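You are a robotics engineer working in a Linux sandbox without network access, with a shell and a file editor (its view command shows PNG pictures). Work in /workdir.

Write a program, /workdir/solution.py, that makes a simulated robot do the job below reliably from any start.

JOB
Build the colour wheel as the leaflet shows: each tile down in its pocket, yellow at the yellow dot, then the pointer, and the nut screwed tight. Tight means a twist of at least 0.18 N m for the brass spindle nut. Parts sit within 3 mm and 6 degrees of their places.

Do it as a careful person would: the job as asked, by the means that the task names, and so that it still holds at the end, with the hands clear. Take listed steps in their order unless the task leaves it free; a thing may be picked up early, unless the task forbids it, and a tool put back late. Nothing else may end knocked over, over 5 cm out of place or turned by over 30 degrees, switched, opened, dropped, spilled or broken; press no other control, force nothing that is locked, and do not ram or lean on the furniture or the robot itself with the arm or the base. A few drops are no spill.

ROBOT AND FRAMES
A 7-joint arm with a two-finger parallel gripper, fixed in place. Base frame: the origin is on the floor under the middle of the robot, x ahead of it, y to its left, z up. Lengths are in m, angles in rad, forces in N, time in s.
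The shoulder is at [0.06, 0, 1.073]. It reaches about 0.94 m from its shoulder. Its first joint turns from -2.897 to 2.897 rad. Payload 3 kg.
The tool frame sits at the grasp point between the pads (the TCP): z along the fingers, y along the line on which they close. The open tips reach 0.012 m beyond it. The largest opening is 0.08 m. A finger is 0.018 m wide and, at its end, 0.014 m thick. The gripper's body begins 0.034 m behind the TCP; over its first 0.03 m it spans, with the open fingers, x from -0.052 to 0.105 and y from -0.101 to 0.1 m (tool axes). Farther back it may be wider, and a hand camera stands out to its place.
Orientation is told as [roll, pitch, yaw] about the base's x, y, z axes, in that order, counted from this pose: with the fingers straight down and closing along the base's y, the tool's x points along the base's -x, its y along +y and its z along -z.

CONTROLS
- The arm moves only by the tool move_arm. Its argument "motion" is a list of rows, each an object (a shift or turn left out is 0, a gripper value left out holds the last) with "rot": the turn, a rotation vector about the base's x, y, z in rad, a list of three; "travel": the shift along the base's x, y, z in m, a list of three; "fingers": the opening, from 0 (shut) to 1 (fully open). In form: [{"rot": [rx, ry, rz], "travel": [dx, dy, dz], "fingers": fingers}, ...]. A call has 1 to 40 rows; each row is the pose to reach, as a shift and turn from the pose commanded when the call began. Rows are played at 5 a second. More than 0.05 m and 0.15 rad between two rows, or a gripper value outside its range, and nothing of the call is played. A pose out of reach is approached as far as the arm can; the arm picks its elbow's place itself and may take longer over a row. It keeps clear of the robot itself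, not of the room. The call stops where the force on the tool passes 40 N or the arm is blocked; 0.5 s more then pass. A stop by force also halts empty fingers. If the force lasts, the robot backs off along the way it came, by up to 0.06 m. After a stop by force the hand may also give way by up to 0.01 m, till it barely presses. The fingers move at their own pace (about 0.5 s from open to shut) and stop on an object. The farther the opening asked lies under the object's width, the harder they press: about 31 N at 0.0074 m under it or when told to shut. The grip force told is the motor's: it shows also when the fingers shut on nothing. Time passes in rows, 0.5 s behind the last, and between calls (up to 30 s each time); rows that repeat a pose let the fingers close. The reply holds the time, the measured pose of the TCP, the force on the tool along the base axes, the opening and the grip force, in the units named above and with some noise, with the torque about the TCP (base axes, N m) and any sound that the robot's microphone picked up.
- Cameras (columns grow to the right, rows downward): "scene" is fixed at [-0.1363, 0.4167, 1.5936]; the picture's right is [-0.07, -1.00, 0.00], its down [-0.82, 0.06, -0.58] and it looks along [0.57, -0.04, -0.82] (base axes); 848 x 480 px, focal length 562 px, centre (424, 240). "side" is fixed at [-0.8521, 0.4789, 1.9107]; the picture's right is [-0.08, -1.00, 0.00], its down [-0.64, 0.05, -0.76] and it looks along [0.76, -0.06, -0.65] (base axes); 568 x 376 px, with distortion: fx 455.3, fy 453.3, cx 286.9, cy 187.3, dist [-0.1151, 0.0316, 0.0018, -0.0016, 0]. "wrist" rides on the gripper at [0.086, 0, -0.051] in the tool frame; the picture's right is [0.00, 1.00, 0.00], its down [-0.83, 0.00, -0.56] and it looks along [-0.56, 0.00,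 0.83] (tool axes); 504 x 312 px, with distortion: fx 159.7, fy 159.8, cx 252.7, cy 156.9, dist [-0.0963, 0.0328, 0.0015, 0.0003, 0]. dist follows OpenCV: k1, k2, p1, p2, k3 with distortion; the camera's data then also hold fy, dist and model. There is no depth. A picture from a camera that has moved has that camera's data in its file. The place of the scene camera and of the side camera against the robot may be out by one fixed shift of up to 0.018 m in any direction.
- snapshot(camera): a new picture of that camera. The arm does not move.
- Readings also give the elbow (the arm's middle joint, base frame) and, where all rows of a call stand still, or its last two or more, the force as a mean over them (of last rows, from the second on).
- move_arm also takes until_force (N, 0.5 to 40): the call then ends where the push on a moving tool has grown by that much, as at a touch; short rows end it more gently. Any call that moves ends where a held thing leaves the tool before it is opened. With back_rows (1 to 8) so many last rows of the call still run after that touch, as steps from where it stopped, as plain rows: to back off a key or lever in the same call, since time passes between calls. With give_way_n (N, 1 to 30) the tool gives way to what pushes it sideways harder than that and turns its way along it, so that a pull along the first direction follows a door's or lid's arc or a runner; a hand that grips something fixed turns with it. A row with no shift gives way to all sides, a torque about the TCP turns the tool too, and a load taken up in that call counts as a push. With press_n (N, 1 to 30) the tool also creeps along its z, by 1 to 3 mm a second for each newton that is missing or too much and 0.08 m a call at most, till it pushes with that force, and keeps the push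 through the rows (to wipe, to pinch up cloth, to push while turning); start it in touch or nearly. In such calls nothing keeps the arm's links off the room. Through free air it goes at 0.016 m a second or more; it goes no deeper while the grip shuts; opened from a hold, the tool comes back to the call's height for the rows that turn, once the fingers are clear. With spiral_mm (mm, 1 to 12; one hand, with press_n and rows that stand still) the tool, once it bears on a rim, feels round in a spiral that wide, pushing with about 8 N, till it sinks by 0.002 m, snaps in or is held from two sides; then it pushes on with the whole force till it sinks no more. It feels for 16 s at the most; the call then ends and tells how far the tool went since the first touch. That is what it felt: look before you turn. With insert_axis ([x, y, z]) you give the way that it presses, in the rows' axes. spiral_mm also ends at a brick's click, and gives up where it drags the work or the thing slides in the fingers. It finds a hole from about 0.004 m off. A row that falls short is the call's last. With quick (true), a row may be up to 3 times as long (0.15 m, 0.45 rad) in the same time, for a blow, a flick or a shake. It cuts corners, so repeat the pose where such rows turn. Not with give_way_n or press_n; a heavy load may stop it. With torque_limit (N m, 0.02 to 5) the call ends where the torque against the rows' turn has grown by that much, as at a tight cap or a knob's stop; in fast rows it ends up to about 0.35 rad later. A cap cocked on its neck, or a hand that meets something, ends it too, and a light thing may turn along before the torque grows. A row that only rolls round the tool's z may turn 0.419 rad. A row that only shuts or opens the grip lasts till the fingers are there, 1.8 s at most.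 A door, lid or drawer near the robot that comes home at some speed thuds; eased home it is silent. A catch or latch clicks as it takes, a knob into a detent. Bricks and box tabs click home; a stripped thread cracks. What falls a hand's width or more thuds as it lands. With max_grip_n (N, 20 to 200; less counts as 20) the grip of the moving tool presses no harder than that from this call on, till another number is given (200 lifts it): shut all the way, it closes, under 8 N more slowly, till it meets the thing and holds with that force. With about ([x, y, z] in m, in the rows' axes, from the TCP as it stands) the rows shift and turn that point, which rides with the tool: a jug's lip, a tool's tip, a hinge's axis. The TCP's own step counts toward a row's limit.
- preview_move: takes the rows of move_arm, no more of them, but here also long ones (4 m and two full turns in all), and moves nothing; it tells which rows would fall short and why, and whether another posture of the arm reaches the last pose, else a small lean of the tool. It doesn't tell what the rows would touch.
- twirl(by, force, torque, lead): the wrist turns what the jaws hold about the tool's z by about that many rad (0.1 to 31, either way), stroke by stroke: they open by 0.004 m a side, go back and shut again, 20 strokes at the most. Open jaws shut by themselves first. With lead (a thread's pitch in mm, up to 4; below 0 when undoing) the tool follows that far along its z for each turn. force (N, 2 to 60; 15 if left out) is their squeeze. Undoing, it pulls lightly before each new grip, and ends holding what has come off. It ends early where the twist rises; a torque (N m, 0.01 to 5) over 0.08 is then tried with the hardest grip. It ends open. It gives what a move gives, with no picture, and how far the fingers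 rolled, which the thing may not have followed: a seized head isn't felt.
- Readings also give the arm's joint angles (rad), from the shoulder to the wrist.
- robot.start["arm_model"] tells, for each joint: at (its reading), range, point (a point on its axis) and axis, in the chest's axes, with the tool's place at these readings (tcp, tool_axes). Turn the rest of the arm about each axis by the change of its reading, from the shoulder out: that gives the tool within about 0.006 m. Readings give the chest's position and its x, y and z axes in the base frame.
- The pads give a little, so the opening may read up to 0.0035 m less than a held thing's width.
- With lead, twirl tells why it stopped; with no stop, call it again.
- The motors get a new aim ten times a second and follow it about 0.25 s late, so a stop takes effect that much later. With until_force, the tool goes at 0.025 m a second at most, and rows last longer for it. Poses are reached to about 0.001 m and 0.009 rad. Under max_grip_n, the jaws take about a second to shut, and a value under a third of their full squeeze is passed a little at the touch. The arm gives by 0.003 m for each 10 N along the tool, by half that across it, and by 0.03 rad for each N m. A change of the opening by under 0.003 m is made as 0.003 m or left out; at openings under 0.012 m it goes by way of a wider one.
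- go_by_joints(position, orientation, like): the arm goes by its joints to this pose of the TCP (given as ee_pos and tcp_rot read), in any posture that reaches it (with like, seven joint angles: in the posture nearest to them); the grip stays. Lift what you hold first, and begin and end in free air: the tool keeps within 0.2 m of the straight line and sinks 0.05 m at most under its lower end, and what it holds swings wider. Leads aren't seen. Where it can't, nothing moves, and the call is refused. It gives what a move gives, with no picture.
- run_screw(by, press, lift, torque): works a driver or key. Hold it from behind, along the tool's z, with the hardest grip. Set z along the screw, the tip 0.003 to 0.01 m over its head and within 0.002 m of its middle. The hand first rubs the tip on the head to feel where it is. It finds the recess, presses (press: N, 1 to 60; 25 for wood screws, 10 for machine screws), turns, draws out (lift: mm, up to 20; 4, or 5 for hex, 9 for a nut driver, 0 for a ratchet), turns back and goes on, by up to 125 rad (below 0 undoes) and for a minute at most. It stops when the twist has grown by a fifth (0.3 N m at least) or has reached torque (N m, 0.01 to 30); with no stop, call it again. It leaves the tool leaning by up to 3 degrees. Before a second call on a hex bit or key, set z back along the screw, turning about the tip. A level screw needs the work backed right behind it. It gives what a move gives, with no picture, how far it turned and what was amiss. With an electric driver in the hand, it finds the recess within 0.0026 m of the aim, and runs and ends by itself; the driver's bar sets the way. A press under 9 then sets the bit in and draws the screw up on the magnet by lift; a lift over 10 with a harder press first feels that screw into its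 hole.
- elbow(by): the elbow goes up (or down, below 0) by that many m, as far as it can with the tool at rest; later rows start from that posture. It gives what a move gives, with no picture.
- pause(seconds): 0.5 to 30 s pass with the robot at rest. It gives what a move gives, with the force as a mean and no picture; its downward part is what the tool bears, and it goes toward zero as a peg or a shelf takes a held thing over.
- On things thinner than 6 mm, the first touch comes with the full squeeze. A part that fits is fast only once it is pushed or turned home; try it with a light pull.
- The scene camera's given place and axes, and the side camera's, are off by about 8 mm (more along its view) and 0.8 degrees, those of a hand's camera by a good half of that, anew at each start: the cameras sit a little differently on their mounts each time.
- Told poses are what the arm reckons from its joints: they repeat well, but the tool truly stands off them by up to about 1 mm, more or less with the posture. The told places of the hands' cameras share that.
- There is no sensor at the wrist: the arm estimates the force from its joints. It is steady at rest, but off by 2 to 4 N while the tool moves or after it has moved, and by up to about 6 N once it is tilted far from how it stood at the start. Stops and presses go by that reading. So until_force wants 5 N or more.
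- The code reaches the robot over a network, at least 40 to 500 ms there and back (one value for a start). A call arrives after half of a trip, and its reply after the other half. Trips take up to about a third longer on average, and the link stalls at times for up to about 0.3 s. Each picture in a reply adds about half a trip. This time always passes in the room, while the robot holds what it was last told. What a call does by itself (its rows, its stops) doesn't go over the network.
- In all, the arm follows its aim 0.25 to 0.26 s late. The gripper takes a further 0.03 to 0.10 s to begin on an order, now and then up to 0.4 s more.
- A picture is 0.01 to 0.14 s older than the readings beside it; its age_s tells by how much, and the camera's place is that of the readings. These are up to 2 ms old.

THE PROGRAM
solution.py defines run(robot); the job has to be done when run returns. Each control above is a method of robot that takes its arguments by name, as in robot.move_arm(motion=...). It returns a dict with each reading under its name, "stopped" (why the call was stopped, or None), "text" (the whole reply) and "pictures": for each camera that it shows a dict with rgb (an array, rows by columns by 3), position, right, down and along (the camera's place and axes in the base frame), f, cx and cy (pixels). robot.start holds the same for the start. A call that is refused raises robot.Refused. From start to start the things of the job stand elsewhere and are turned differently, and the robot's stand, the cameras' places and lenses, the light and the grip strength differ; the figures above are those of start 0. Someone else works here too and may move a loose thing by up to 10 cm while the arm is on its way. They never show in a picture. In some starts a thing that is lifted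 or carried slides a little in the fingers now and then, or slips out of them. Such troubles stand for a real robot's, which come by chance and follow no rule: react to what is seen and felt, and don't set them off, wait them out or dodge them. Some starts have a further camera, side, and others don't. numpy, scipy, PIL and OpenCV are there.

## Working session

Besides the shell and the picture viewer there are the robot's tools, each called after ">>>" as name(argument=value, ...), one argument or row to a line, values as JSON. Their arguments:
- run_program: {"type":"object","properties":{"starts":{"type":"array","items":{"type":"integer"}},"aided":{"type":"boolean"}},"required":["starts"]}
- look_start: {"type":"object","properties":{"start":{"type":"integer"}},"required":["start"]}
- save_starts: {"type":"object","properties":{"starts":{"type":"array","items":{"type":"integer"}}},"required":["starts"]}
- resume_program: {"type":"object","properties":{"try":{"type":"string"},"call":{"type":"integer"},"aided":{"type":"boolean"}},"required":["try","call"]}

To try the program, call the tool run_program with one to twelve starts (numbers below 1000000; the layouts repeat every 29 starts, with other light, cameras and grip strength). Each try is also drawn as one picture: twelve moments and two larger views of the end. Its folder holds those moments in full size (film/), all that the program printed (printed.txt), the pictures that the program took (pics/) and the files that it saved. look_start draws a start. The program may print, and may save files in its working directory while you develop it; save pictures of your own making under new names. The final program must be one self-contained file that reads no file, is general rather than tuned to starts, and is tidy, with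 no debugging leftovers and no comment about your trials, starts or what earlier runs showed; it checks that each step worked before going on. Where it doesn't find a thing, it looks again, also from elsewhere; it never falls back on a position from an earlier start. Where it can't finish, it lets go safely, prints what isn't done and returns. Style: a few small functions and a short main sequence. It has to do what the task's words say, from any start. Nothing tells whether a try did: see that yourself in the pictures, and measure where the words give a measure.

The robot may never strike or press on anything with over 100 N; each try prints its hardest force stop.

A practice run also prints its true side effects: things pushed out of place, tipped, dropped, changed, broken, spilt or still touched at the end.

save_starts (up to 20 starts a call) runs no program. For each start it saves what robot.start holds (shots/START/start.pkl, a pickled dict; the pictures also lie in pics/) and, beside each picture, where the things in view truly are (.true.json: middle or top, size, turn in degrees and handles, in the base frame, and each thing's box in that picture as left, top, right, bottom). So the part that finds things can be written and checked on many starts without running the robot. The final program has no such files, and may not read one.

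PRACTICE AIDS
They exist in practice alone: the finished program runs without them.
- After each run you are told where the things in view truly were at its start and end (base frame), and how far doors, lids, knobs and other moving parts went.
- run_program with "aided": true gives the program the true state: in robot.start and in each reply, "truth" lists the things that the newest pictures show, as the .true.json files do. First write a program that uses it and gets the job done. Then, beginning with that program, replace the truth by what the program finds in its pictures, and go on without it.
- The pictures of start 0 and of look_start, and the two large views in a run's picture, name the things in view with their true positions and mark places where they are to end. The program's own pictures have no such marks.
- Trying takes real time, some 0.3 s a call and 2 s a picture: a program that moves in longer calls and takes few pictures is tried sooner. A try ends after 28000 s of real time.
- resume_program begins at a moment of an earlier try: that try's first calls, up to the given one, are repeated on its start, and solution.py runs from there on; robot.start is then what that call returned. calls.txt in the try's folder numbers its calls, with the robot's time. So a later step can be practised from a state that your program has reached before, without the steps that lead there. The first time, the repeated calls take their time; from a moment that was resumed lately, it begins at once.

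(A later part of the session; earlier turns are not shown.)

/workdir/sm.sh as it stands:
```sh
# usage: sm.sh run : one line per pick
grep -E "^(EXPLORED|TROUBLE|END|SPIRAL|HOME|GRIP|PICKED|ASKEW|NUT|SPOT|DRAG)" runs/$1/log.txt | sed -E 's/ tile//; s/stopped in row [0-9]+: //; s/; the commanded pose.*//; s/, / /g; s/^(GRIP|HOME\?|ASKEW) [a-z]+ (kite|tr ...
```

```bash
cd /workdir && cat src/f_*.py src/z_debug.py
```

```text
# ---------------------------------------------------------------- handling the parts

IN_HAND = [1.5 * MM, 0.6 * MM, 1.5 * MM, 0.001, 0.02, 0.08]  # the slack of a held part, in the tool frame
SLIDES = [frame(z=z * MM, yaw=yaw) for z in (0, -4, -8) for yaw in (0, -0.12, 0.12)]
SEATED = [0.6 * MM, 0.6 * MM, 2 * MM, 0.04, 0.04, 0.03]
PROPPED = [frame(0, 0, 3 * MM, *lean) for lean in polygon(0.16, 6)]  # how a tile may miss its seat
MISFITS = {"pointer": [frame(yaw=yaw * DEG) for yaw in range(-60, 60, 5)],
           "nut": [frame(z=z * MM, yaw=yaw * DEG) for z in (0, 4, 8) for yaw in (0, 10, 20)]}
NUT_TORQUE = 0.31  # N m: well over what counts as tight, but short of turning the tray
SQUARE_KNOB = 11.8 * MM  # the most that the fingers read on one
MAX_ATTEMPTS = 20


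def is_home(bench, part, pose):
    miss, corners = inverse(bench.tray @ part.seat) @ pose, part.shape.corners()
    turn = wrap(heading(miss), 2 * np.pi / part.shape.symmetry)
    return (np.linalg.norm(miss[:3, 3]) < 2.3 * MM and (apply(miss, corners) - corners)[:, 2].max() < 3 * MM
            and (abs(turn) < 4 * DEG or part.shape.kind == "nut"))


def seen_at_seat(bench, part, views):
    """The pose at which the pictures show a part in its seat or propped up on it, or None."""
    seat = bench.tray @ part.seat
    blockers = bench.blockers(seat, part) + [(TRAY_BODY, bench.tray)]
    fits = [fit(part.shape, seat, views, SEATED, blockers=blockers)]
    if fits[0][1] < 0.75:
        fits += [fit(part.shape, seat @ offset, views, 1.5 * np.array(SEATED), blockers=blockers)
                 for offset in MISFITS.get(part.shape.kind, PROPPED)]
    pose, agreement = max(fits, key=lambda fitted: fitted[1] + 0.12 * is_home(bench, part, fitted[0]))
    colour = body_colour(views, part.shape, pose)
    is_bare_wood = abs(colour[0] - WOOD_HUE) < 10 and colour[1] < 0.52
    if agreement > 0.58 and (part.shape.kind not in POCKETS or colour_error(part, colour) < 1 and not is_bare_wood):
        return pose


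def seen_home(bench, part, views):
    pose = seen_at_seat(bench, part, views)
    return pose is not None and is_home(bench, part, pose)


def look_closely(arm, bench, part):
    """Looks for a lost part round the place where it was last known to be."""
    views, poses = look_around(arm, bench, part.pose[:, 3]), []
    if distance(part.pose, bench.tray) < TRAY_RADIUS:
        track_tray(bench, views)
        if (pose := seen_at_seat(bench, part, views)) is not None:
            if part.shape.kind != "nut" and is_home(bench, part, pose):
                return bench.seat(part)
            poses.append(pose)
    if not poses or part.shape.kind in POCKETS:
        identify(bench, [views], part.pose, 0.14)
        if part.lost and len(part.sought) % 4 and (pose := find_askew(bench, part, views)) is not None:
            poses.append(pose)
    if part.lost and poses:
        part.pose, part.lost = poses[-1], False


def search(arm, bench, part):
    """Looks for a lost part close by, then over the whole bench. If that fails, another place is next."""
    is_placed = part.pose is not None
    part.sought.append(part.pose if is_placed else bench.tray)
    if is_placed:
        look_closely(arm, bench, part)
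    if part.lost:
        aside = (len(part.sought) % 3 - 1) * 0.15 * unit(np.cross(UP, bench.tray[:3, 3] - SHOULDER))
        take_stock(bench, survey(arm, bench, bench.tray[:3, 3] + aside))
    if part.lost:
        count = len(part.sought)
        part.pose = bench.tray @ part.seat if count % 2 else part.sought[count // 2 - 1]
        raise Trouble(f"the {part.name} was not found")


def confirm_place(arm, bench, part):
    """Measures the part under the hand again, since someone may have moved it."""
    expected, view = part.pose, arm.look()
    pose, agreement = refit(part.shape, expected, [view], LYING)
    part.lost = agreement < 0.75
    if part.lost:
        identify(bench, [[view]], expected, 0.14)
    if part.lost and agreement < 0.5:
        raise Trouble(f"the {part.name} is no longer where it was")
    if part.pose is expected:
        part.pose, part.lost = pose, False
    turn = wrap(heading(part.pose) - heading(expected), 2 * np.pi / part.shape.symmetry)
    part.pose = part.pose @ frame(yaw=heading(expected) + turn - heading(part.pose))
    if distance(part.pose, expected) > 5 * MM or abs(turn) > 10 * DEG and part.shape.kind != "nut":
        raise Trouble(f"the {part.name} has moved")


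def check_knob(arm, bench, part):
    """Neighbours in colour differ in their knobs. A square one is the narrower, which tells of a mix-up."""
    twins = [other for other in bench.loose() if other.shape.kind == part.shape.kind and other.shape.flats]
    if twins and not part.shape.flats and arm.opening < SQUARE_KNOB:
        twin = min(twins, key=lambda other: abs(wrap(other.hue - part.hue, 360)))
        part.pose, part.lost, twin.pose, twin.lost = twin.pose, twin.lost, part.pose, False
        raise Trouble(f"what was taken for the {part.name} is the {twin.name}")


def pick(arm, bench, part, grasp):
    travel(arm, bench, raised(stance_of(part.pose @ grasp.tool()), PICK_HOVER), grasp.opening())
    if bench.lies_flat(part):
        confirm_place(arm, bench, part)
    part.lost, part.seated = True, False
    part.tried.append(grasp.yaw)
    for height in (30 * MM, 0):
        stance = raised(stance_of(part.pose @ grasp.tool(), arm.aim[5]), height)
        arm.move(stance, until_force=TOUCH)
        if not arm.arrived(stance):
            raise Trouble(f"the hand met something on its way down to the {part.name}")
    arm.grip(0)
    least, most = grasp.widths()
    if not least < arm.opening < most:
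        raise Trouble(f"the fingers shut to {arm.opening / MM:.1f} mm, which is not the {part.name}")
    is_upright = bench.lies_flat(part) and grasp.pitch == 0
    if is_upright:
        check_knob(arm, bench, part)
    bench.held, bench.grip, part.lost = part, inverse(arm.tool) @ part.pose, False
    bench.grip[1, 3] = bench.jaws_middle + inverse(grasp.tool(shut=True))[1, 3]
    bench.grip_is_sure = is_upright and arm.opening < part.shape.grip_width + 1.2 * MM
    arm.go(raised(arm.aim, PICK_HOVER), step=0.02)
    if arm.opening < EMPTY:
        raise Trouble(f"the {part.name} did not come along")


def measure_grip(arm, bench, view):
    """Measures how the held part sits in the fingers, since it may have slid."""
    fits = [refit(bench.held.shape, arm.tool @ bench.grip @ slide, [view], IN_HAND,
                  blockers=[(TRAY_BODY, bench.tray)], pivot=arm.tool) for slide in SLIDES]
    pose, agreement = max(fits, key=lambda fitted: fitted[1] + (0.08 + (fitted[1] > 0.8)) * (fitted is fits[0]))
    if agreement < 0.5:
        bench.grip_is_sure = False
        return
    bench.grip = inverse(arm.tool) @ pose
    if bench.grip_is_sure:
        bench.jaws_middle += 0.3 * (bench.grip[1, 3] - bench.jaws_middle)


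def draw_off(arm):
    arm.grip(arm.opening + RELEASE_GAP)
    arm.go(raised(arm.aim, PLACE_HOVER), step=0.02)


def let_go(arm, bench):
    part, bench.held = bench.held, None
    part.pose, part.lost = arm.tool @ bench.grip, True
    draw_off(arm)


def put_down(arm, bench):
    """Lays the held part on a free spot of the bench, from where it can be taken afresh."""
    part, grip, others = bench.held, release_grip(bench.held.shape, bench.grip), bench.others
    pose = free_spot(bench, grip, arm.tool, arm.opening)
    stance, is_flat = stance_of(pose @ inverse(grip)), grip is bench.grip
    bench.others = np.r_[others, [pose[:3, 3]]]  # if this fails, the spot will not be chosen again
    travel(arm, bench, raised(stance, PICK_HOVER))
    arm.go(raised(stance, 35 * MM), step=0.02)
    arm.move(raised(stance, -3 * MM), step=3 * MM, until_force=TOUCH)
    if arm.stance[2] > stance[2] + 18 * MM:
        raise Trouble(f"the spot for the {part.name} is not free")
    let_go(arm, bench)
    bench.others, part.pose, part.lost = others, pose, not is_flat


def make_room(arm, bench, part):
    """Puts aside a neighbour that keeps a part from being picked up."""
    def gap(other):
        return np.linalg.norm(apply(other.pose, other.shape.edges[:, :3])[:, :2] - part.pose[:2, 3], axis=1).min()

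    for other in lying_over(bench, part) or sorted(bench.lying(part), key=gap)[:4]:
        if gap(other) < 70 * MM and not lying_over(bench, other) and (grasp := any_grasp(bench, other)):
            part.lost = True
            pick(arm, bench, other, grasp)
            return put_down(arm, bench)
    raise Trouble(f"the {part.name} is out of reach")


def bring_to_seat(arm, bench):
    """Holds the part over its seat and returns the stance at which it would be home."""
    part = bench.held
    travel(arm, bench, raised(stance_of(bench.tray @ part.seat @ inverse(bench.grip)), PLACE_HOVER))
    view = arm.look()
    measure_grip(arm, bench, view)
    track_tray(bench, [view], [(part.shape, arm.tool @ bench.grip)])
    if not fits_to_seat(bench):
        raise Trouble(f"the {part.name} has shifted in the fingers")
    stance = stance_of(bench.tray @ part.seat @ inverse(bench.grip), arm.aim[5])
    arm.go(raised(stance, PLACE_HOVER - 3 * MM))
    return stance


def ease_in(arm, stance, mouth):
    """Lowers the held part into a fit that begins `mouth` above the stance, feeling for it where it catches."""
    arm.go(raised(stance, mouth + 4 * MM), step=0.02)
    stages = [(height, 1.2 * MM) for height in np.arange(mouth - 3 * MM, 1 * MM, -4 * MM)] + [(-1 * MM, 3.5 * MM)]
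    for height, allowed in stages:
        arm.move(raised(stance, height), step=2 * MM)
        if arm.stance[2] - arm.aim[2] > allowed:
            arm.play([arm.aim] * 5, press_n=8, spiral_mm=3)
            return


def insert(arm, bench):
    """Sets the held tile into its pocket, or the pointer onto the spindle."""
    part = bench.held
    mouth = TRAY_TOP - POCKET_FLOOR if part.shape.kind in POCKETS else SPINDLE_TOP - SPINDLE_SHOULDER
    ease_in(arm, bring_to_seat(arm, bench), mouth)
    let_go(arm, bench)
    views = [arm.look()]
    track_tray(bench, views)
    if not seen_home(bench, part, views):
        raise Trouble(f"the {part.name} does not seem to sit right")
    bench.seat(part)


def resists(arm):
    """Takes hold of the nut and tries to turn it on. A tight one stops the wrist, or the fingers ride over its corners."""
    loose = arm.opening
    arm.grip(0)
    width = arm.opening
    stopped = arm.play(arm.aim - np.outer(np.arange(1, 21), 0.01 * np.eye(6)[5]), torque_limit=NUT_TORQUE)
    is_tight = "torque" in (stopped or "") or abs(arm.opening - width) > 0.5 * MM
    arm.grip(loose)
    return is_tight


def tighten(arm, bench, nut, height):
    """Turns the nut between the fingers down the spindle till it is tight. The tool should then be at this height."""
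    bench.held, nut.pose, nut.lost = None, bench.tray @ nut.seat, True
    for count in range(6):
        should_be_tight = "torque" in (arm.twirl(25, torque=NUT_TORQUE) or "") or count > 3
        arm.move(raised(arm.aim, min(0, height + 3 * MM - arm.aim[2])), until_force=TOUCH)
        if tight := should_be_tight and resists(arm):
            break
    draw_off(arm)
    views = look_around(arm, bench, bench.tray[:, 3])
    track_tray(bench, views)
    if not (tight and seen_home(bench, nut, views)):
        raise Trouble("the nut has not gone home")
    bench.seat(nut)


def rework(arm, bench, nut):
    """Goes on with a nut that is on the spindle. One that keeps resisting is taken off again."""
    grasp = Grasp(nut.shape, 0, 0, 0, 16 * MM, 0)
    stance = polar_stance(bearing(nut.pose[:, 3]), radius(nut.pose[:, 3]), (nut.pose @ grasp.tool())[2, 3], 0, 0.8)
    nut.lost = True
    travel(arm, bench, raised(stance, PLACE_HOVER), grasp.opening())
    if arm.move(stance, until_force=TOUCH):
        raise Trouble("the hand met something on its way down to the nut")
    if len(nut.sought) % 3:
        tighten(arm, bench, nut, (bench.tray @ nut.seat @ grasp.tool())[2, 3])
    elif any(arm.twirl(-25) for _ in range(4)) and abs(arm.opening - nut.shape.grip_width) < 3 * MM:
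        bench.held, bench.grip, bench.grip_is_sure, nut.lost = nut, inverse(grasp.tool()), False, False
        arm.go(raised(arm.aim, PLACE_HOVER), step=0.02)
    else:
        raise Trouble("the nut did not come off")


def screw_on(arm, bench):
    """Sets the held nut on the spindle and turns it tight."""
    nut, stance = bench.held, bring_to_seat(arm, bench)
    ease_in(arm, raised(stance, THREAD_LENGTH), SPINDLE_TOP - nut.seat[2, 3] - THREAD_LENGTH)
    tighten(arm, bench, nut, stance[2])


def advance(arm, bench, part):
    """Takes a part one stage further toward its seat, from wherever it is."""
    if part.lost:
        return search(arm, bench, part)
    if bench.held is None and part.shape.kind == "nut" and distance(part.pose, bench.tray) < 4 * MM:
        return rework(arm, bench, part)
    if bench.held is None:
        grasp = bench.lies_flat(part) and direct_grasp(bench, part, part.pose) or any_grasp(bench, part)
        if grasp is None or lying_over(bench, part):
            return make_room(arm, bench, part)
        pick(arm, bench, part, grasp)
    if not fits_to_seat(bench):
        put_down(arm, bench)
    elif part.shape.kind == "nut":
        screw_on(arm, bench)
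    else:
        insert(arm, bench)


def recover(arm, bench):
    """Gets the hand clear after a stage that failed."""
    if bench.held is not None and arm.opening < EMPTY:
        bench.held.pose, bench.held.lost, bench.held = bench.under(arm.tool @ bench.grip), True, None
    if arm.aim[2] < bench.height + 0.12:
        if bench.held is None and arm.reading["finger_force"] > 5:
            arm.grip(arm.opening + RELEASE_GAP)
        arm.move(raised(arm.aim, bench.height + 0.125 - arm.aim[2]), step=0.02)


def next_part(bench):
    """The most pressing part that is not seated, or None. Strays come first, then the steps in their order."""
    def rank(part):
        if part.pose is None:
            return 2, part.step, np.inf
        urgency = 0 if part is bench.held else 1 if bench.is_stray(part) and part.attempts < 8 else 2
        return urgency, part.step, part.attempts // 4, not bench.is_stray(part), radius(part.pose[:, 3])

    return min((part for part in bench.parts if not part.seated), key=rank, default=None)


def inspect(arm, bench):
    """Looks the wheel over and marks what is not home after all."""
    views = look_around(arm, bench, bench.tray[:, 3])
    track_tray(bench, views)
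    for part in bench.parts:
        if part.seated and not seen_home(bench, part, views):
            print(f"the {part.name} does not seem to sit right")
            part.seated, part.lost = False, True


def build(arm, bench):
    """Seats the parts. Before the pointer covers the tiles, and after any trouble since, they are looked over."""
    in_doubt = True
    while part := next_part(bench):
        if part.attempts >= MAX_ATTEMPTS:
            raise Trouble(f"the {part.name} could not be put in its place")
        part.attempts += 1
        try:
            if in_doubt and part.shape.kind not in POCKETS and bench.held is None and not part.lost:
                inspect(arm, bench)
                in_doubt = False
            else:
                in_doubt |= part.shape.kind in POCKETS
                advance(arm, bench, part)
        except Trouble as trouble:
            print(f"{trouble}; trying again")
            in_doubt = True
            recover(arm, bench)


def withdraw(arm, bench):
    """Lays down what is still held and takes the hand clear."""
    try:
        if bench.held is not None:
            put_down(arm, bench)
        arm.go(raised(arm.aim, max(0, bench.height + 0.2 - arm.aim[2])))
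    except Trouble as trouble:
        print(trouble)


def run(robot):
    arm, bench = Arm(robot), Bench()
    try:
        explore(arm, bench)
        build(arm, bench)
    except Trouble as trouble:
        print(f"Stopping: {trouble}")
    withdraw(arm, bench)
    left = [part.name for part in bench.parts if not part.seated]
    print("Not done: " + ", ".join(left) if left else "The colour wheel is built and the nut is tight.")


# ---- development instrumentation
import time as _time, pickle as _pickle, traceback as _tb
_log = None
_state = {}
def note(text):
    global _log
    if _log is None: _log = open("log.txt", "w")
    print(text, file=_log, flush=True)
def show(pose):
    return f"{(pose[:3, 3] * 1000).round(1).tolist()} {np.degrees(Rotation.from_matrix(pose[:3, :3]).as_euler('xyz')).round(1).tolist()}"
def _wrap(name, after):
    f = globals()[name]
    def g(*a, **k):
        t = _time.process_time(); r = f(*a, **k); after(r, _time.process_time() - t, *a, **k); return r
    globals()[name] = g
_run = run
class _Spy:
    def __init__(self, robot): self._r, self.n = robot, 0
    def __getattr__(self, name):
        f = getattr(self._r, name)
        if not callable(f) or isinstance(f, type): return f
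        def g(**k):
            self.n += 1; r = f(**k)
            extra = {a: b for a, b in r.items() if a not in ('stopped','text','time','ee_pos','tcp_rot','force','torque','width','finger_force','joint angles','elbow','chest position','chest axes','pictures','mean force','taken') and not a.startswith('joints allow')}
            if 'spiral_mm' in k: note(f"SPIRAL {r['stopped']}")
            if name == 'snapshot': note(f"#{self.n} snap {k['camera']}")
            else: note(f"#{self.n} {name} {len(k.get('motion', []))} {({a: b for a, b in k.items() if a != 'motion'}) or ''} t={r['time']} p={r['ee_pos']} r={r['tcp_rot']} F={r['force']} Tz={r['torque'][2]} w={r['width']} q={np.round(r['joint angles'], 2).tolist()} {'STOP ' + r['stopped'] if r['stopped'] else ''} {extra or ''}")
            return r
        return g
def run(robot):
    t = _time.time(); spy = _Spy(robot); last = {}
    def fitted(r, dt, shape, pose, views, *a, **k):
        last['fit'] = r
        if k.get('blockers') is not None and len(a) and a[0] is SEATED: last['home'] = r
        if len(views) < 5 and not last.get('quiet') and a[0] is LYING: note(f"  fit {shape.kind} ag={r[1]:.2f} d={show(inverse(pose) @ r[0])}")
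    _wrap("fit", fitted)
    _wrap("refit", lambda r, dt, *a, **k: last.setdefault('refits', []).append(r))
    _wrap("direct_grasp", lambda r, dt, bench, part, pose: note(f"PLAN {part.name} {show(pose)} {r and (round(r.yaw / DEG), r.shift)} {dt:.1f}s"))
    _wrap("any_grasp", lambda r, dt, bench, part: note(f"FETCH {part.name} r={radius(part.pose[:, 3]):.3f} {r and (type(r).__name__, round(r.yaw / DEG), round(r.pitch / DEG), r.shift, round(r.play, 3), r.rise, [round(float(x), 1) for x in lean_and_skew(inverse(r.tool()))])} {dt:.1f}s"))
    _wrap("free_spot", lambda r, dt, *a: note(f"SPOT {show(r)} {dt:.1f}s"))
    def quiet(name):
        f = globals()[name]
        def g(*a, **k):
            last['quiet'] = True
            try: return f(*a, **k)
            finally: last['quiet'] = False
        globals()[name] = g
    quiet("sightings"); quiet("find_askew")
    _wrap("sightings", lambda r, dt, bench, shape, *a: r and note(f"  seen {shape.kind} {dt:.1f}s " + "; ".join(f"{(s.pose[:2, 3] * 1000).round().astype(int).tolist()} q={s.quality:.2f} h{s.colour[0]:.0f} s{s.colour[1]:.2f}" for s in r)))
    _wrap("find_askew", lambda r, dt, bench, part, views: note(f"ASKEW {part.name} {None if r is None else show(inverse(bench.tray) @ r)} {dt:.0f}s"))
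    _wrap("seen_at_seat", lambda r, dt, bench, part, views: note(f"HOME? {part.name} {'Y' if r is not None and is_home(bench, part, r) else 'N'} {last['home'][1]:.2f} {show(inverse(bench.tray @ part.seat) @ last['home'][0])}"))
    _grip = measure_grip
    def grip(arm, bench, view):
        before = bench.grip; last['refits'] = []; last['quiet'] = True; _grip(arm, bench, view); last['quiet'] = False
        note(f"GRIP {bench.held.name} {last['refits'][0][1]:.2f}/{max(r[1] for r in last['refits']):.2f} {show(bench.grip @ inverse(before))}")
    globals()['measure_grip'] = grip
    _wrap("travel", lambda r, dt, *a: dt > 2 and note(f"SLOWROUTE {dt:.0f}s"))
    _wrap("resists", lambda r, dt, arm: note(f"NUT resists {r} z={arm.stance[2]:.4f}"))
    _track = track_tray
    def track(bench, *a):
        before = bench.tray; last['quiet'] = True
        try: _track(bench, *a)
        finally: last['quiet'] = False
        d = inverse(before) @ bench.tray
        note(("TRAY" if np.linalg.norm(d[:3, 3]) > 1.5 * MM or abs(heading(d)) > DEG else "  tray") + f" {show(d)}")
    globals()['track_tray'] = track
    def saved(r, dt, arm, bench, *a):
        note(f"EXPLORED tray {show(bench.tray)} mount {show(arm.mount)} missing {[p.name for p in bench.parts if p.lost]} {dt:.1f}s")
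        _pickle.dump((bench.tray, arm.mount, bench.others, {p.name: p.pose for p in bench.parts}), open("bench.pkl", "wb"))
    _wrap("explore", saved)
    _wrap("pick", lambda r, dt, arm, bench, part, grasp: note(f"PICKED {part.name} {np.degrees([grasp.yaw, grasp.pitch]).round().tolist()} {grasp.shift} w={arm.opening}"))
    _init = Trouble.__init__
    def init(self, text): _init(self, text); note(f"TROUBLE {text}")
    Trouble.__init__ = init
    _advance, states = advance, {}
    def adv(arm, bench, part):
        _state['bench'] = bench
        states[spy.n] = dict(aim=arm.aim.copy(), mount=arm.mount, part=part.name, held=bench.held and bench.held.name,
                             bench={k: v for k, v in vars(bench).items() if k not in ('parts', 'held')},
                             parts={p.name: {k: (list(v) if k in ('tried', 'sought') else v) for k, v in vars(p).items() if k != 'shape'} for p in bench.parts})
        _pickle.dump(states, open("states.pkl", "wb"))
        note(f"STATE {spy.n} {part.name} try {part.attempts}")
        _advance(arm, bench, part)
    globals()['advance'] = adv
    if 'RESUME' in globals():
        def restored(arm, bench):
            import base64; s = _pickle.loads(base64.b64decode(RESUME))
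            arm.aim, arm.mount = s['aim'], s['mount']; vars(bench).update(s['bench'])
            bench.parts = [p for p in bench.parts if p.name in s['parts']]
            for p in bench.parts:
                vars(p).update(s['parts'][p.name]); p.attempts = min(p.attempts, 1)
                if p.name == s['held']: bench.held = p
        globals()['explore'] = restored
    if 'inject' in globals(): inject(spy)
    try: _run(spy)
    finally: note(f"END real {_time.time() - t:.0f}s cpu {_time.process_time():.0f}s")
```

```bash
cd /workdir && sh sm.sh 026_start57 330 | tail -22; echo; echo =====62; sh sm.sh 026_start62 400 | tail -9; echo; echo ====58; sh sm.sh 026_start58 400 | grep TROUBLE; cat dev.py
```

```text
EXPLORED tray [542.3 333.6 740.8] [0.0 0.0 45.1] mount [-0.2 -2.9 7.8] [0.3 0.0 0.1] missing [] 43.4s | 
PICKED blue kite [0.0 0.0] 0 w=0.0127 | GRIP 0.86/0.88 [-0.5 0.6 -0.7] [-0.0 -0.1 0.8] | HOME? Y 0.95 [0.2 -0.4 -0.2] [-0.2 0.1 0.3] | 
PICKED yellow kite [0.0 0.0] 0 w=0.0127 | GRIP 0.82/0.85 [-0.2 0.9 0.1] [-0.0 -0.2 0.3] | HOME? Y 0.97 [-0.0 0.0 -0.0] [1.1 1.2 -0.7] | 
PICKED red kite [180.0 0.0] 0 w=0.0127 | GRIP 0.79/0.79 [-1.1 0.3 -0.5] [-0.0 0.5 -1.3] | HOME? Y 0.83 [-0.3 0.3 -0.8] [-0.1 -0.8 -0.7] | 
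PICKED violet triangle [180.0 0.0] 0 w=0.0129 | GRIP 0.74/0.74 [0.1 0.5 -0.8] [-0.0 1.7 0.0] | SPIRAL ok | HOME? Y 0.92 [-0.3 0.8 -0.2] [-0.0 -1.7 -0.2] | 
PICKED green triangle [350.0 0.0] 0 w=0.0129 | GRIP 0.92/0.92 [-0.1 0.3 -0.5] [-0.0 -0.3 0.5] | HOME? Y 0.87 [0.3 -0.3 -0.5] [0.1 0.9 0.4] | 
PICKED orange triangle [10.0 0.0] 0 w=0.0129 | GRIP 0.89/0.92 [0.8 -0.1 -0.6] [0.0 -0.5 0.3] | HOME? Y 0.88 [0.3 0.3 -0.5] [0.2 0.5 0.2] | 
PICKED orange ring [30.0 0.0] 0 w=0.0129 | GRIP 0.78/0.80 [0.2 -0.9 -0.3] [0.0 0.1 -0.3] | HOME? Y 0.85 [-0.3 0.6 -0.6] [0.1 0.7 -0.1] | 
PICKED green ring [330.0 0.0] 0 w=0.0129 | GRIP 0.81/0.83 [1.0 -0.2 -0.1] [-0.0 -0.4 0.5] | HOME? Y 0.88 [0.2 -0.2 -0.2] [0.3 0.4 0.2] | 
PICKED yellow ring [20.0 0.0] 0 w=0.0127 | GRIP 0.63/0.76 [-1.1 0.1 1.3] [-0.0 0.3 -0.1] | HOME? Y 0.87 [0.3 0.3 -0.3] [-0.7 0.3 1.3] | 
PICKED violet ring [330.0 0.0] 0 w=0.0129 | GRIP 0.88/0.90 [0.7 -0.4 -0.4] [-0.0 -0.4 -0.1] | HOME? Y 0.92 [0.4 -0.6 -0.5] [1.3 -0.1 0.7] | 
PICKED red ring [30.0 0.0] 0.028 w=0.0129 | GRIP 0.96/0.97 [1.0 -0.6 -0.3] [0.0 -0.2 0.9] | HOME? Y 0.91 [-0.3 0.0 -0.5] [-0.0 0.2 -0.2] | 
PICKED blue ring [250.0 0.0] 0.028 w=0.0125 | GRIP 0.74/0.79 [0.1 0.6 -0.7] [-0.0 0.1 -1.4] | HOME? Y 0.76 [0.3 -0.0 0.8] [0.9 -0.1 0.5] | 
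PICKED indigo ring [180.0 0.0] 0 w=0.0116 | GRIP 0.90/0.92 [0.9 0.4 -0.1] [-0.0 -0.6 -0.1] | HOME? N 0.74 [0.8 -0.1 1.4] [-1.4 0.5 -0.2] | TROUBLE the indigo ring does not seem to sit right | HOME? Y 0.85 [0.1 0.1 0.5] [0.7 -0.1 -0.5] | 
PICKED magenta ring [180.0 0.0] 0 w=0.0116 | GRIP 0.82/0.82 [0.8 -0.5 -0.5] [0.0 2.3 -0.2] | SPIRAL ok | HOME? Y 0.81 [-0.1 -0.2 0.1] [-0.4 -0.5 -0.1] | 
PICKED vermilion ring [0.0 0.0] 0 w=0.0112 | GRIP 0.85/0.91 [-0.1 -0.2 -1.1] [-0.0 -0.0 0.1] | HOME? Y 0.89 [0.4 0.1 -0.9] [-0.4 0.4 -0.1] | 
PICKED teal ring [0.0 0.0] -0.028 w=0.0116 | GRIP 0.96/0.96 [-0.7 0.3 -1.3] [-0.0 -0.9 0.9] | SPIRAL ok | HOME? Y 0.76 [0.2 -0.5 -0.2] [-0.1 0.6 -0.4] | 
PICKED amber ring [0.0 0.0] 0 w=0.0116 | GRIP 0.91/0.91 [0.5 -0.2 -0.6] [-0.0 -1.1 0.2] | HOME? Y 0.96 [0.1 0.4 -0.1] [-0.8 0.1 -0.3] | 
PICKED lime ring [90.0 0.0] 0 w=0.0114 | SPOT [402.2 573.7 740.8] [0.0 0.0 -13.1] 36.3s | 
PICKED lime ring [0.0 0.0] 0 w=0.0112 | GRIP 0.94/0.95 [-0.1 0.8 -0.8] [-0.0 -0.9 -0.1] | HOME? Y 0.74 [-0.0 0.1 -0.2] [-1.7 -0.1 -2.3] | HOME? Y 0.86 [0.1 -0.2 -0.6] [0.5 0.8 0.5] | HOME? Y 0.69 [0.2 0.1 -0.5] [0.4 1.1 1.0] | HOME? Y 0.84 [0.1 0.1 -0.3] [0.9 0.8 0.0] | HOME? Y 0.80 [0.8 0.5 -0.7] [-0.5 0.5 -0.2] | HOME? Y 0.85 

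=====62
PICKED red ring [150.0 0.0] 0 w=0.0129 | GRIP 0.67/0.76 [0.8 -0.0 -0.5] [0.0 -0.1 0.0] | SPIRAL ok | HOME? Y 0.84 [0.3 -0.4 0.5] [1.7 -0.8 -0.9] | HOME? N 0.40 [0.3 0.1 1.0] [-0.6 1.2 -1.1] | ASKEW [4.9 -70.8 49.8] [-179.8 31.6 92.8] 9s | 
PICKED red ring [112.0 -0.0] 0 w=0.0129 | SPOT [519.8 -190.2 740.1] [0.0 0.0 -128.2] 2.6s | 
PICKED red ring [40.0 0.0] 0 w=0.0129 | GRIP 0.96/1.00 [0.4 -0.5 1.4] [-0.0 -0.5 2.8] | SPIRAL ok | HOME? Y 0.92 [0.1 -0.3 -0.5] [0.1 0.7 -0.5] | HOME? N 0.40 [0.2 0.2 0.8] [-1.2 1.6 -1.0] | ASKEW [5.0 -70.8 49.8] [179.3 31.5 92.4] 9s | 
PICKED red ring [292.0 0.0] 0 w=0.0129 | SPOT [519.3 -190.9 740.1] [0.0 0.0 -128.6] 2.6s | 
PICKED red ring [220.0 0.0] 0 w=0.0122 | GRIP 0.87/0.92 [0.3 0.8 -0.5] [0.0 -0.2 -0.3] | HOME? Y 0.89 [-0.2 0.5 0.0] [1.1 -0.2 -0.6] | HOME? N 0.44 [0.4 1.2 -1.4] [-0.9 1.4 0.1] | TROUBLE the vermilion ring was not found | HOME? N 0.36 [0.5 0.8 -2.3] [0.8 1.2 -0.1] | ASKEW [4.9 -70.9 49.8] [179.5 31.7 92.8] 9s | 
PICKED red ring [270.0 20.0] 0 w=0.0126 | SPOT [519.2 -191.0 740.1] [0.0 0.0 -128.6] 2.9s | 
PICKED red ring [170.0 0.0] 0 w=0.0129 | GRIP 0.97/0.97 [0.3 -0.1 -0.9] [0.0 -0.8 -0.3] | SPIRAL ok | HOME? Y 0.92 [0.0 -0.5 -0.9] [-0.3 -0.7 -0.1] | HOME? N 0.38 [0.3 0.2 0.7] [-0.8 1.1 -0.9] | ASKEW [4.9 -70.9 49.8] [179.9 31.6 93.2] 8s | 
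PICKED red ring [97.0 -10.0] 0 w=0.0129 | SPOT [519.3 -190.9 740.1] [0.0 0.0 -128.6] 2.9s | 
PICKED red ring [50.0 0.0] 0 w=0.0129 | GRIP 0.88/0.90 [0.6 -0.0 -0.7] [0.0 -0.2 -0.4] | HOME? Y 0.70 [0.2 0.1 0.0] [-1.0 0.7 0.7] | HOME? N 0.38 [0.3 0.2 0.7] [-1.1 1.3 -0.9] | ASKEW [4.9 -70.9 49.6] [179.9 31.6 93.3] 9s | TROUBLE the vermilion ring could not be put in its place | END real 2893s cpu 772s | 

====58
PICKED yellow ring [20.0 0.0] 0 w=0.013 | GRIP 0.70/0.74 [0.0 -0.4 -0.4] [0.0 0.3 0.3] | HOME? Y 0.89 [0.1 0.2 -0.5] [-0.2 0.9 0.2] | TROUBLE the arm did not get there (the held thing left the tool | 
PICKED red ring [190.0 0.0] 0 w=0.013 | GRIP 0.94/0.94 [0.9 0.2 -0.1] [-0.0 -0.4 0.7] | SPIRAL ok | HOME? Y 0.92 [0.4 0.2 0.4] [-0.0 -1.3 -0.1] | TROUBLE the arm did not get there (the force on the tool passed its limit at 40 N (the readings are from after | TROUBLE the arm did not get there (the force on the tool passed its limit at 40 N (the readings are from after | TROUBLE the arm did not get 
PICKED teal ring [0.0 0.0] 0 w=0.0114 | TROUBLE the arm did not get there (the held thing left the tool | 
PICKED teal ring [180.0 0.0] 0 w=0.0114 | GRIP 0.88/0.90 [0.3 -0.4 -0.1] [0.0 -0.8 -0.5] | TROUBLE the teal ring has shifted in the fingers | SPOT [350.8 451.3 740.0] [0.0 0.0 143.9] 0.4s | 
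PICKED lime ring [0.0 0.0] 0 w=0.0114 | TROUBLE the arm did not get there (the held thing left the tool | 
import glob, json, os, pickle, time, sys
from lib import *
from PIL import Image
MOUNT = np.eye(4); MOUNT[:3, :3] = Rotation.from_matrix(np.c_[[0, 1, 0], [-0.829, 0, -0.559], [-0.559, 0, 0.829]]).as_matrix(); MOUNT[:3, 3] = 0.086, 0, -0.051
def picture(path):
    d = json.load(open(path[:-4] + '.json')); d['rgb'] = np.array(Image.open(path).convert('RGB'))
    for k in ('position', 'right', 'down', 'along'): d[k] = np.array(d[k])
    return d
def view(path, mount=np.eye(4), opening=0.08):
    v = View(picture(path), mount)
    if 'wrist' in path: v.tool = v.told @ inverse(MOUNT); v.opening = opening
    v.path = path
    return v
def wrist(run, **k): return [view(p, **k) for p in sorted(glob.glob(f'runs/{run}/pics/*_wrist.png'))]
def sheet(ims, cols, name='v/a.png', scale=1):
    h, w = ims[0].shape[:2]; rows = -(-len(ims) // cols); S = np.zeros((rows * h, cols * w, 3), np.uint8)
    for i, im in enumerate(ims): S[i // cols * h:(i // cols + 1) * h, i % cols * w:(i % cols + 1) * w] = im
    if scale != 1: S = cv2.resize(S, None, fx=scale, fy=scale, interpolation=cv2.INTER_AREA if scale < 1 else cv2.INTER_CUBIC)
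    Image.fromarray(S).save(name)
def truth(start): 
    out = {}
    for f in glob.glob(f'shots/{start % 29}/pics/*.true.json'):
        for t in json.load(open(f))['things']: out[t['name']] = t
    return out
def overlay(v, shape, pose, blockers=(), half=55, up=5, reach=1.2, centre=None, dots=True):
    c = v.project(apply(pose, np.array([0, 0, 0.012]))) if centre is None else np.array(centre, float)
    M = np.array([[up, 0, up * (half - c[0])], [0, up, up * (half - c[1])]])
    im = cv2.warpAffine(v.rgb, M, (2 * half * up, 2 * half * up), flags=cv2.INTER_CUBIC)
    if dots:
        pts, normals, edge, found = find_edges(v, shape, pose, reach, blockers)
        px = v.project(apply(pose, pts)); miss = ((px - edge) * normals).sum(1)
        for p, m, f in zip(px, miss, found):
            q = (M @ np.r_[p, 1]).round().astype(int)
            cv2.circle(im, tuple(map(int, q)), 2, (0, 255, 0) if f and abs(m) < 0.6 else (255, 0, 0) if f else (255, 255, 255), -1)
    return im
def run_state(run):
    tray, mount, others, poses = pickle.load(open(f'runs/{run}/bench.pkl', 'rb'))
    b = Bench(); b.tray = tray; b.others = others
    for p in b.parts: p.pose = poses[p.name]
    return b, mount
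def call_view(run, n, mount, opening=None):
    import re
    snaps = []; w = 0
    for l in open(f'runs/{run}/log.txt'):
        if l[0] == '#' and ' w=' in l: w = float(re.search(r' w=([-\d.e]+)', l)[1])
        if l[0] == '#' and 'snap wrist' in l: snaps.append((int(l.split()[0][1:]), w))
    files = sorted(glob.glob(f'runs/{run}/pics/*_wrist.png'), key=lambda f: int(os.path.basename(f).split('_')[0]))[1:]
    i = [s[0] for s in snaps].index(n)
    return view(files[i], mount, snaps[i][1] if opening is None else opening)
def survey_views(run, mount):
    return [view(f, mount, 0) for f in sorted(glob.glob(f'runs/{run}/pics/*_wrist.png'), key=lambda f: int(os.path.basename(f).split('_')[0]))[1:19]]
def plot_map(b, size=640):
    im=np.full((size,size,3),255,np.uint8); c=b.tray[:2,3]
    P=lambda p:(int(size/2-(p[1]-c[1])/1.3*size),int(size/2-(p[0]-c[0])/1.3*size))
    for p in b.others[np.argsort(b.others[:,2])]:
        h=p[2]-b.height; col=cv2.applyColorMap(np.uint8([[min(255,h/0.3*255)]]),cv2.COLORMAP_JET)[0,0][::-1]
        cv2.circle(im,P(p),1,tuple(int(x) for x in (col if h>LOW_THING else (190,190,190))),-1)
    cv2.circle(im,P(c),int(TRAY_RADIUS/1.3*size),(0,0,0),1); cv2.circle(im,P(SHOULDER),6,(0,0,0),-1)
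    for p in b.parts:
        if p.pose is not None:
            o=apply(p.pose,np.c_[p.shape.solids[0].outline,np.zeros(len(p.shape.solids[0].outline))])
            col=cv2.cvtColor(np.uint8([[[(p.hue or 0)/2,255,220]]]),cv2.COLOR_HSV2RGB)[0,0]
            cv2.fillConvexPoly(im,np.int32([P(q) for q in o]),tuple(int(x) for x in col))
    return im
def records(run):
    b,m=run_state(run); out=[]
    for d in pickle.load(open(f'runs/{run}/data.pkl','rb')):
        t=d['told']; v=View(dict(rgb=d['rgb'],f=d['focus'][0],fy=d['focus'][1],cx=d['centre'][0],cy=d['centre'][1],dist=d['lens'],right=t[:3,0],down=t[:3,1],along=t[:3,2],position=t[:3,3]),m,d['tool'],d['opening'])
        d['view']=v; d['p']=[p for p in b.parts if p.name==d['part']][0]; out.append(d)
    return b,m,out
def six(p): return np.r_[p[:3,3]*1000,np.degrees(Rotation.from_matrix(p[:3,:3]).as_euler('xyz'))]

def drops(run):
    b,m=run_state(run); out=[]
    for d in pickle.load(open(f'runs/{run}/drops.pkl','rb')):
        vs=[]
        for e in d['views']:
            t=e['told']; vs.append(View(dict(rgb=e['rgb'],f=e['focus'][0],fy=e['focus'][1],cx=e['centre'][0],cy=e['centre'][1],dist=e['lens'],right=t[:3,0],down=t[:3,1],along=t[:3,2],position=t[:3,3]),m,e['tool'],e['opening']))
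        d['views']=vs; out.append(d)
    return out
def state(run,n):
    S=pickle.load(open(f'runs/{run}/states.pkl','rb')); s=S[n]
    b=Bench(); vars(b).update(s['bench']); b.parts=[p for p in b.parts if p.name in s['parts']]
    for p in b.parts: vars(p).update(s['parts'][p.name])
    b.held=next((p for p in b.parts if p.name==s['held']),None)
    return b,[p for p in b.parts if p.name==s['part']][0],s
def after(run,word,k=0):
    """state and three views after the k-th log line that starts with word"""
    L=open(f'runs/{run}/log.txt').read().split('\n'); i=[j for j,l in enumerate(L) if l.startswith(word)][k]
    ns=[int(x.split()[1]) for x in L[i:] if x.startswith('STATE')]; b,part,s=state(run,ns[0])
    return b,part,[call_view(run,int(x.split()[0][1:]),s['mount']) for x in [x for x in L[i:] if 'snap wrist' in x][:3]],ns
```

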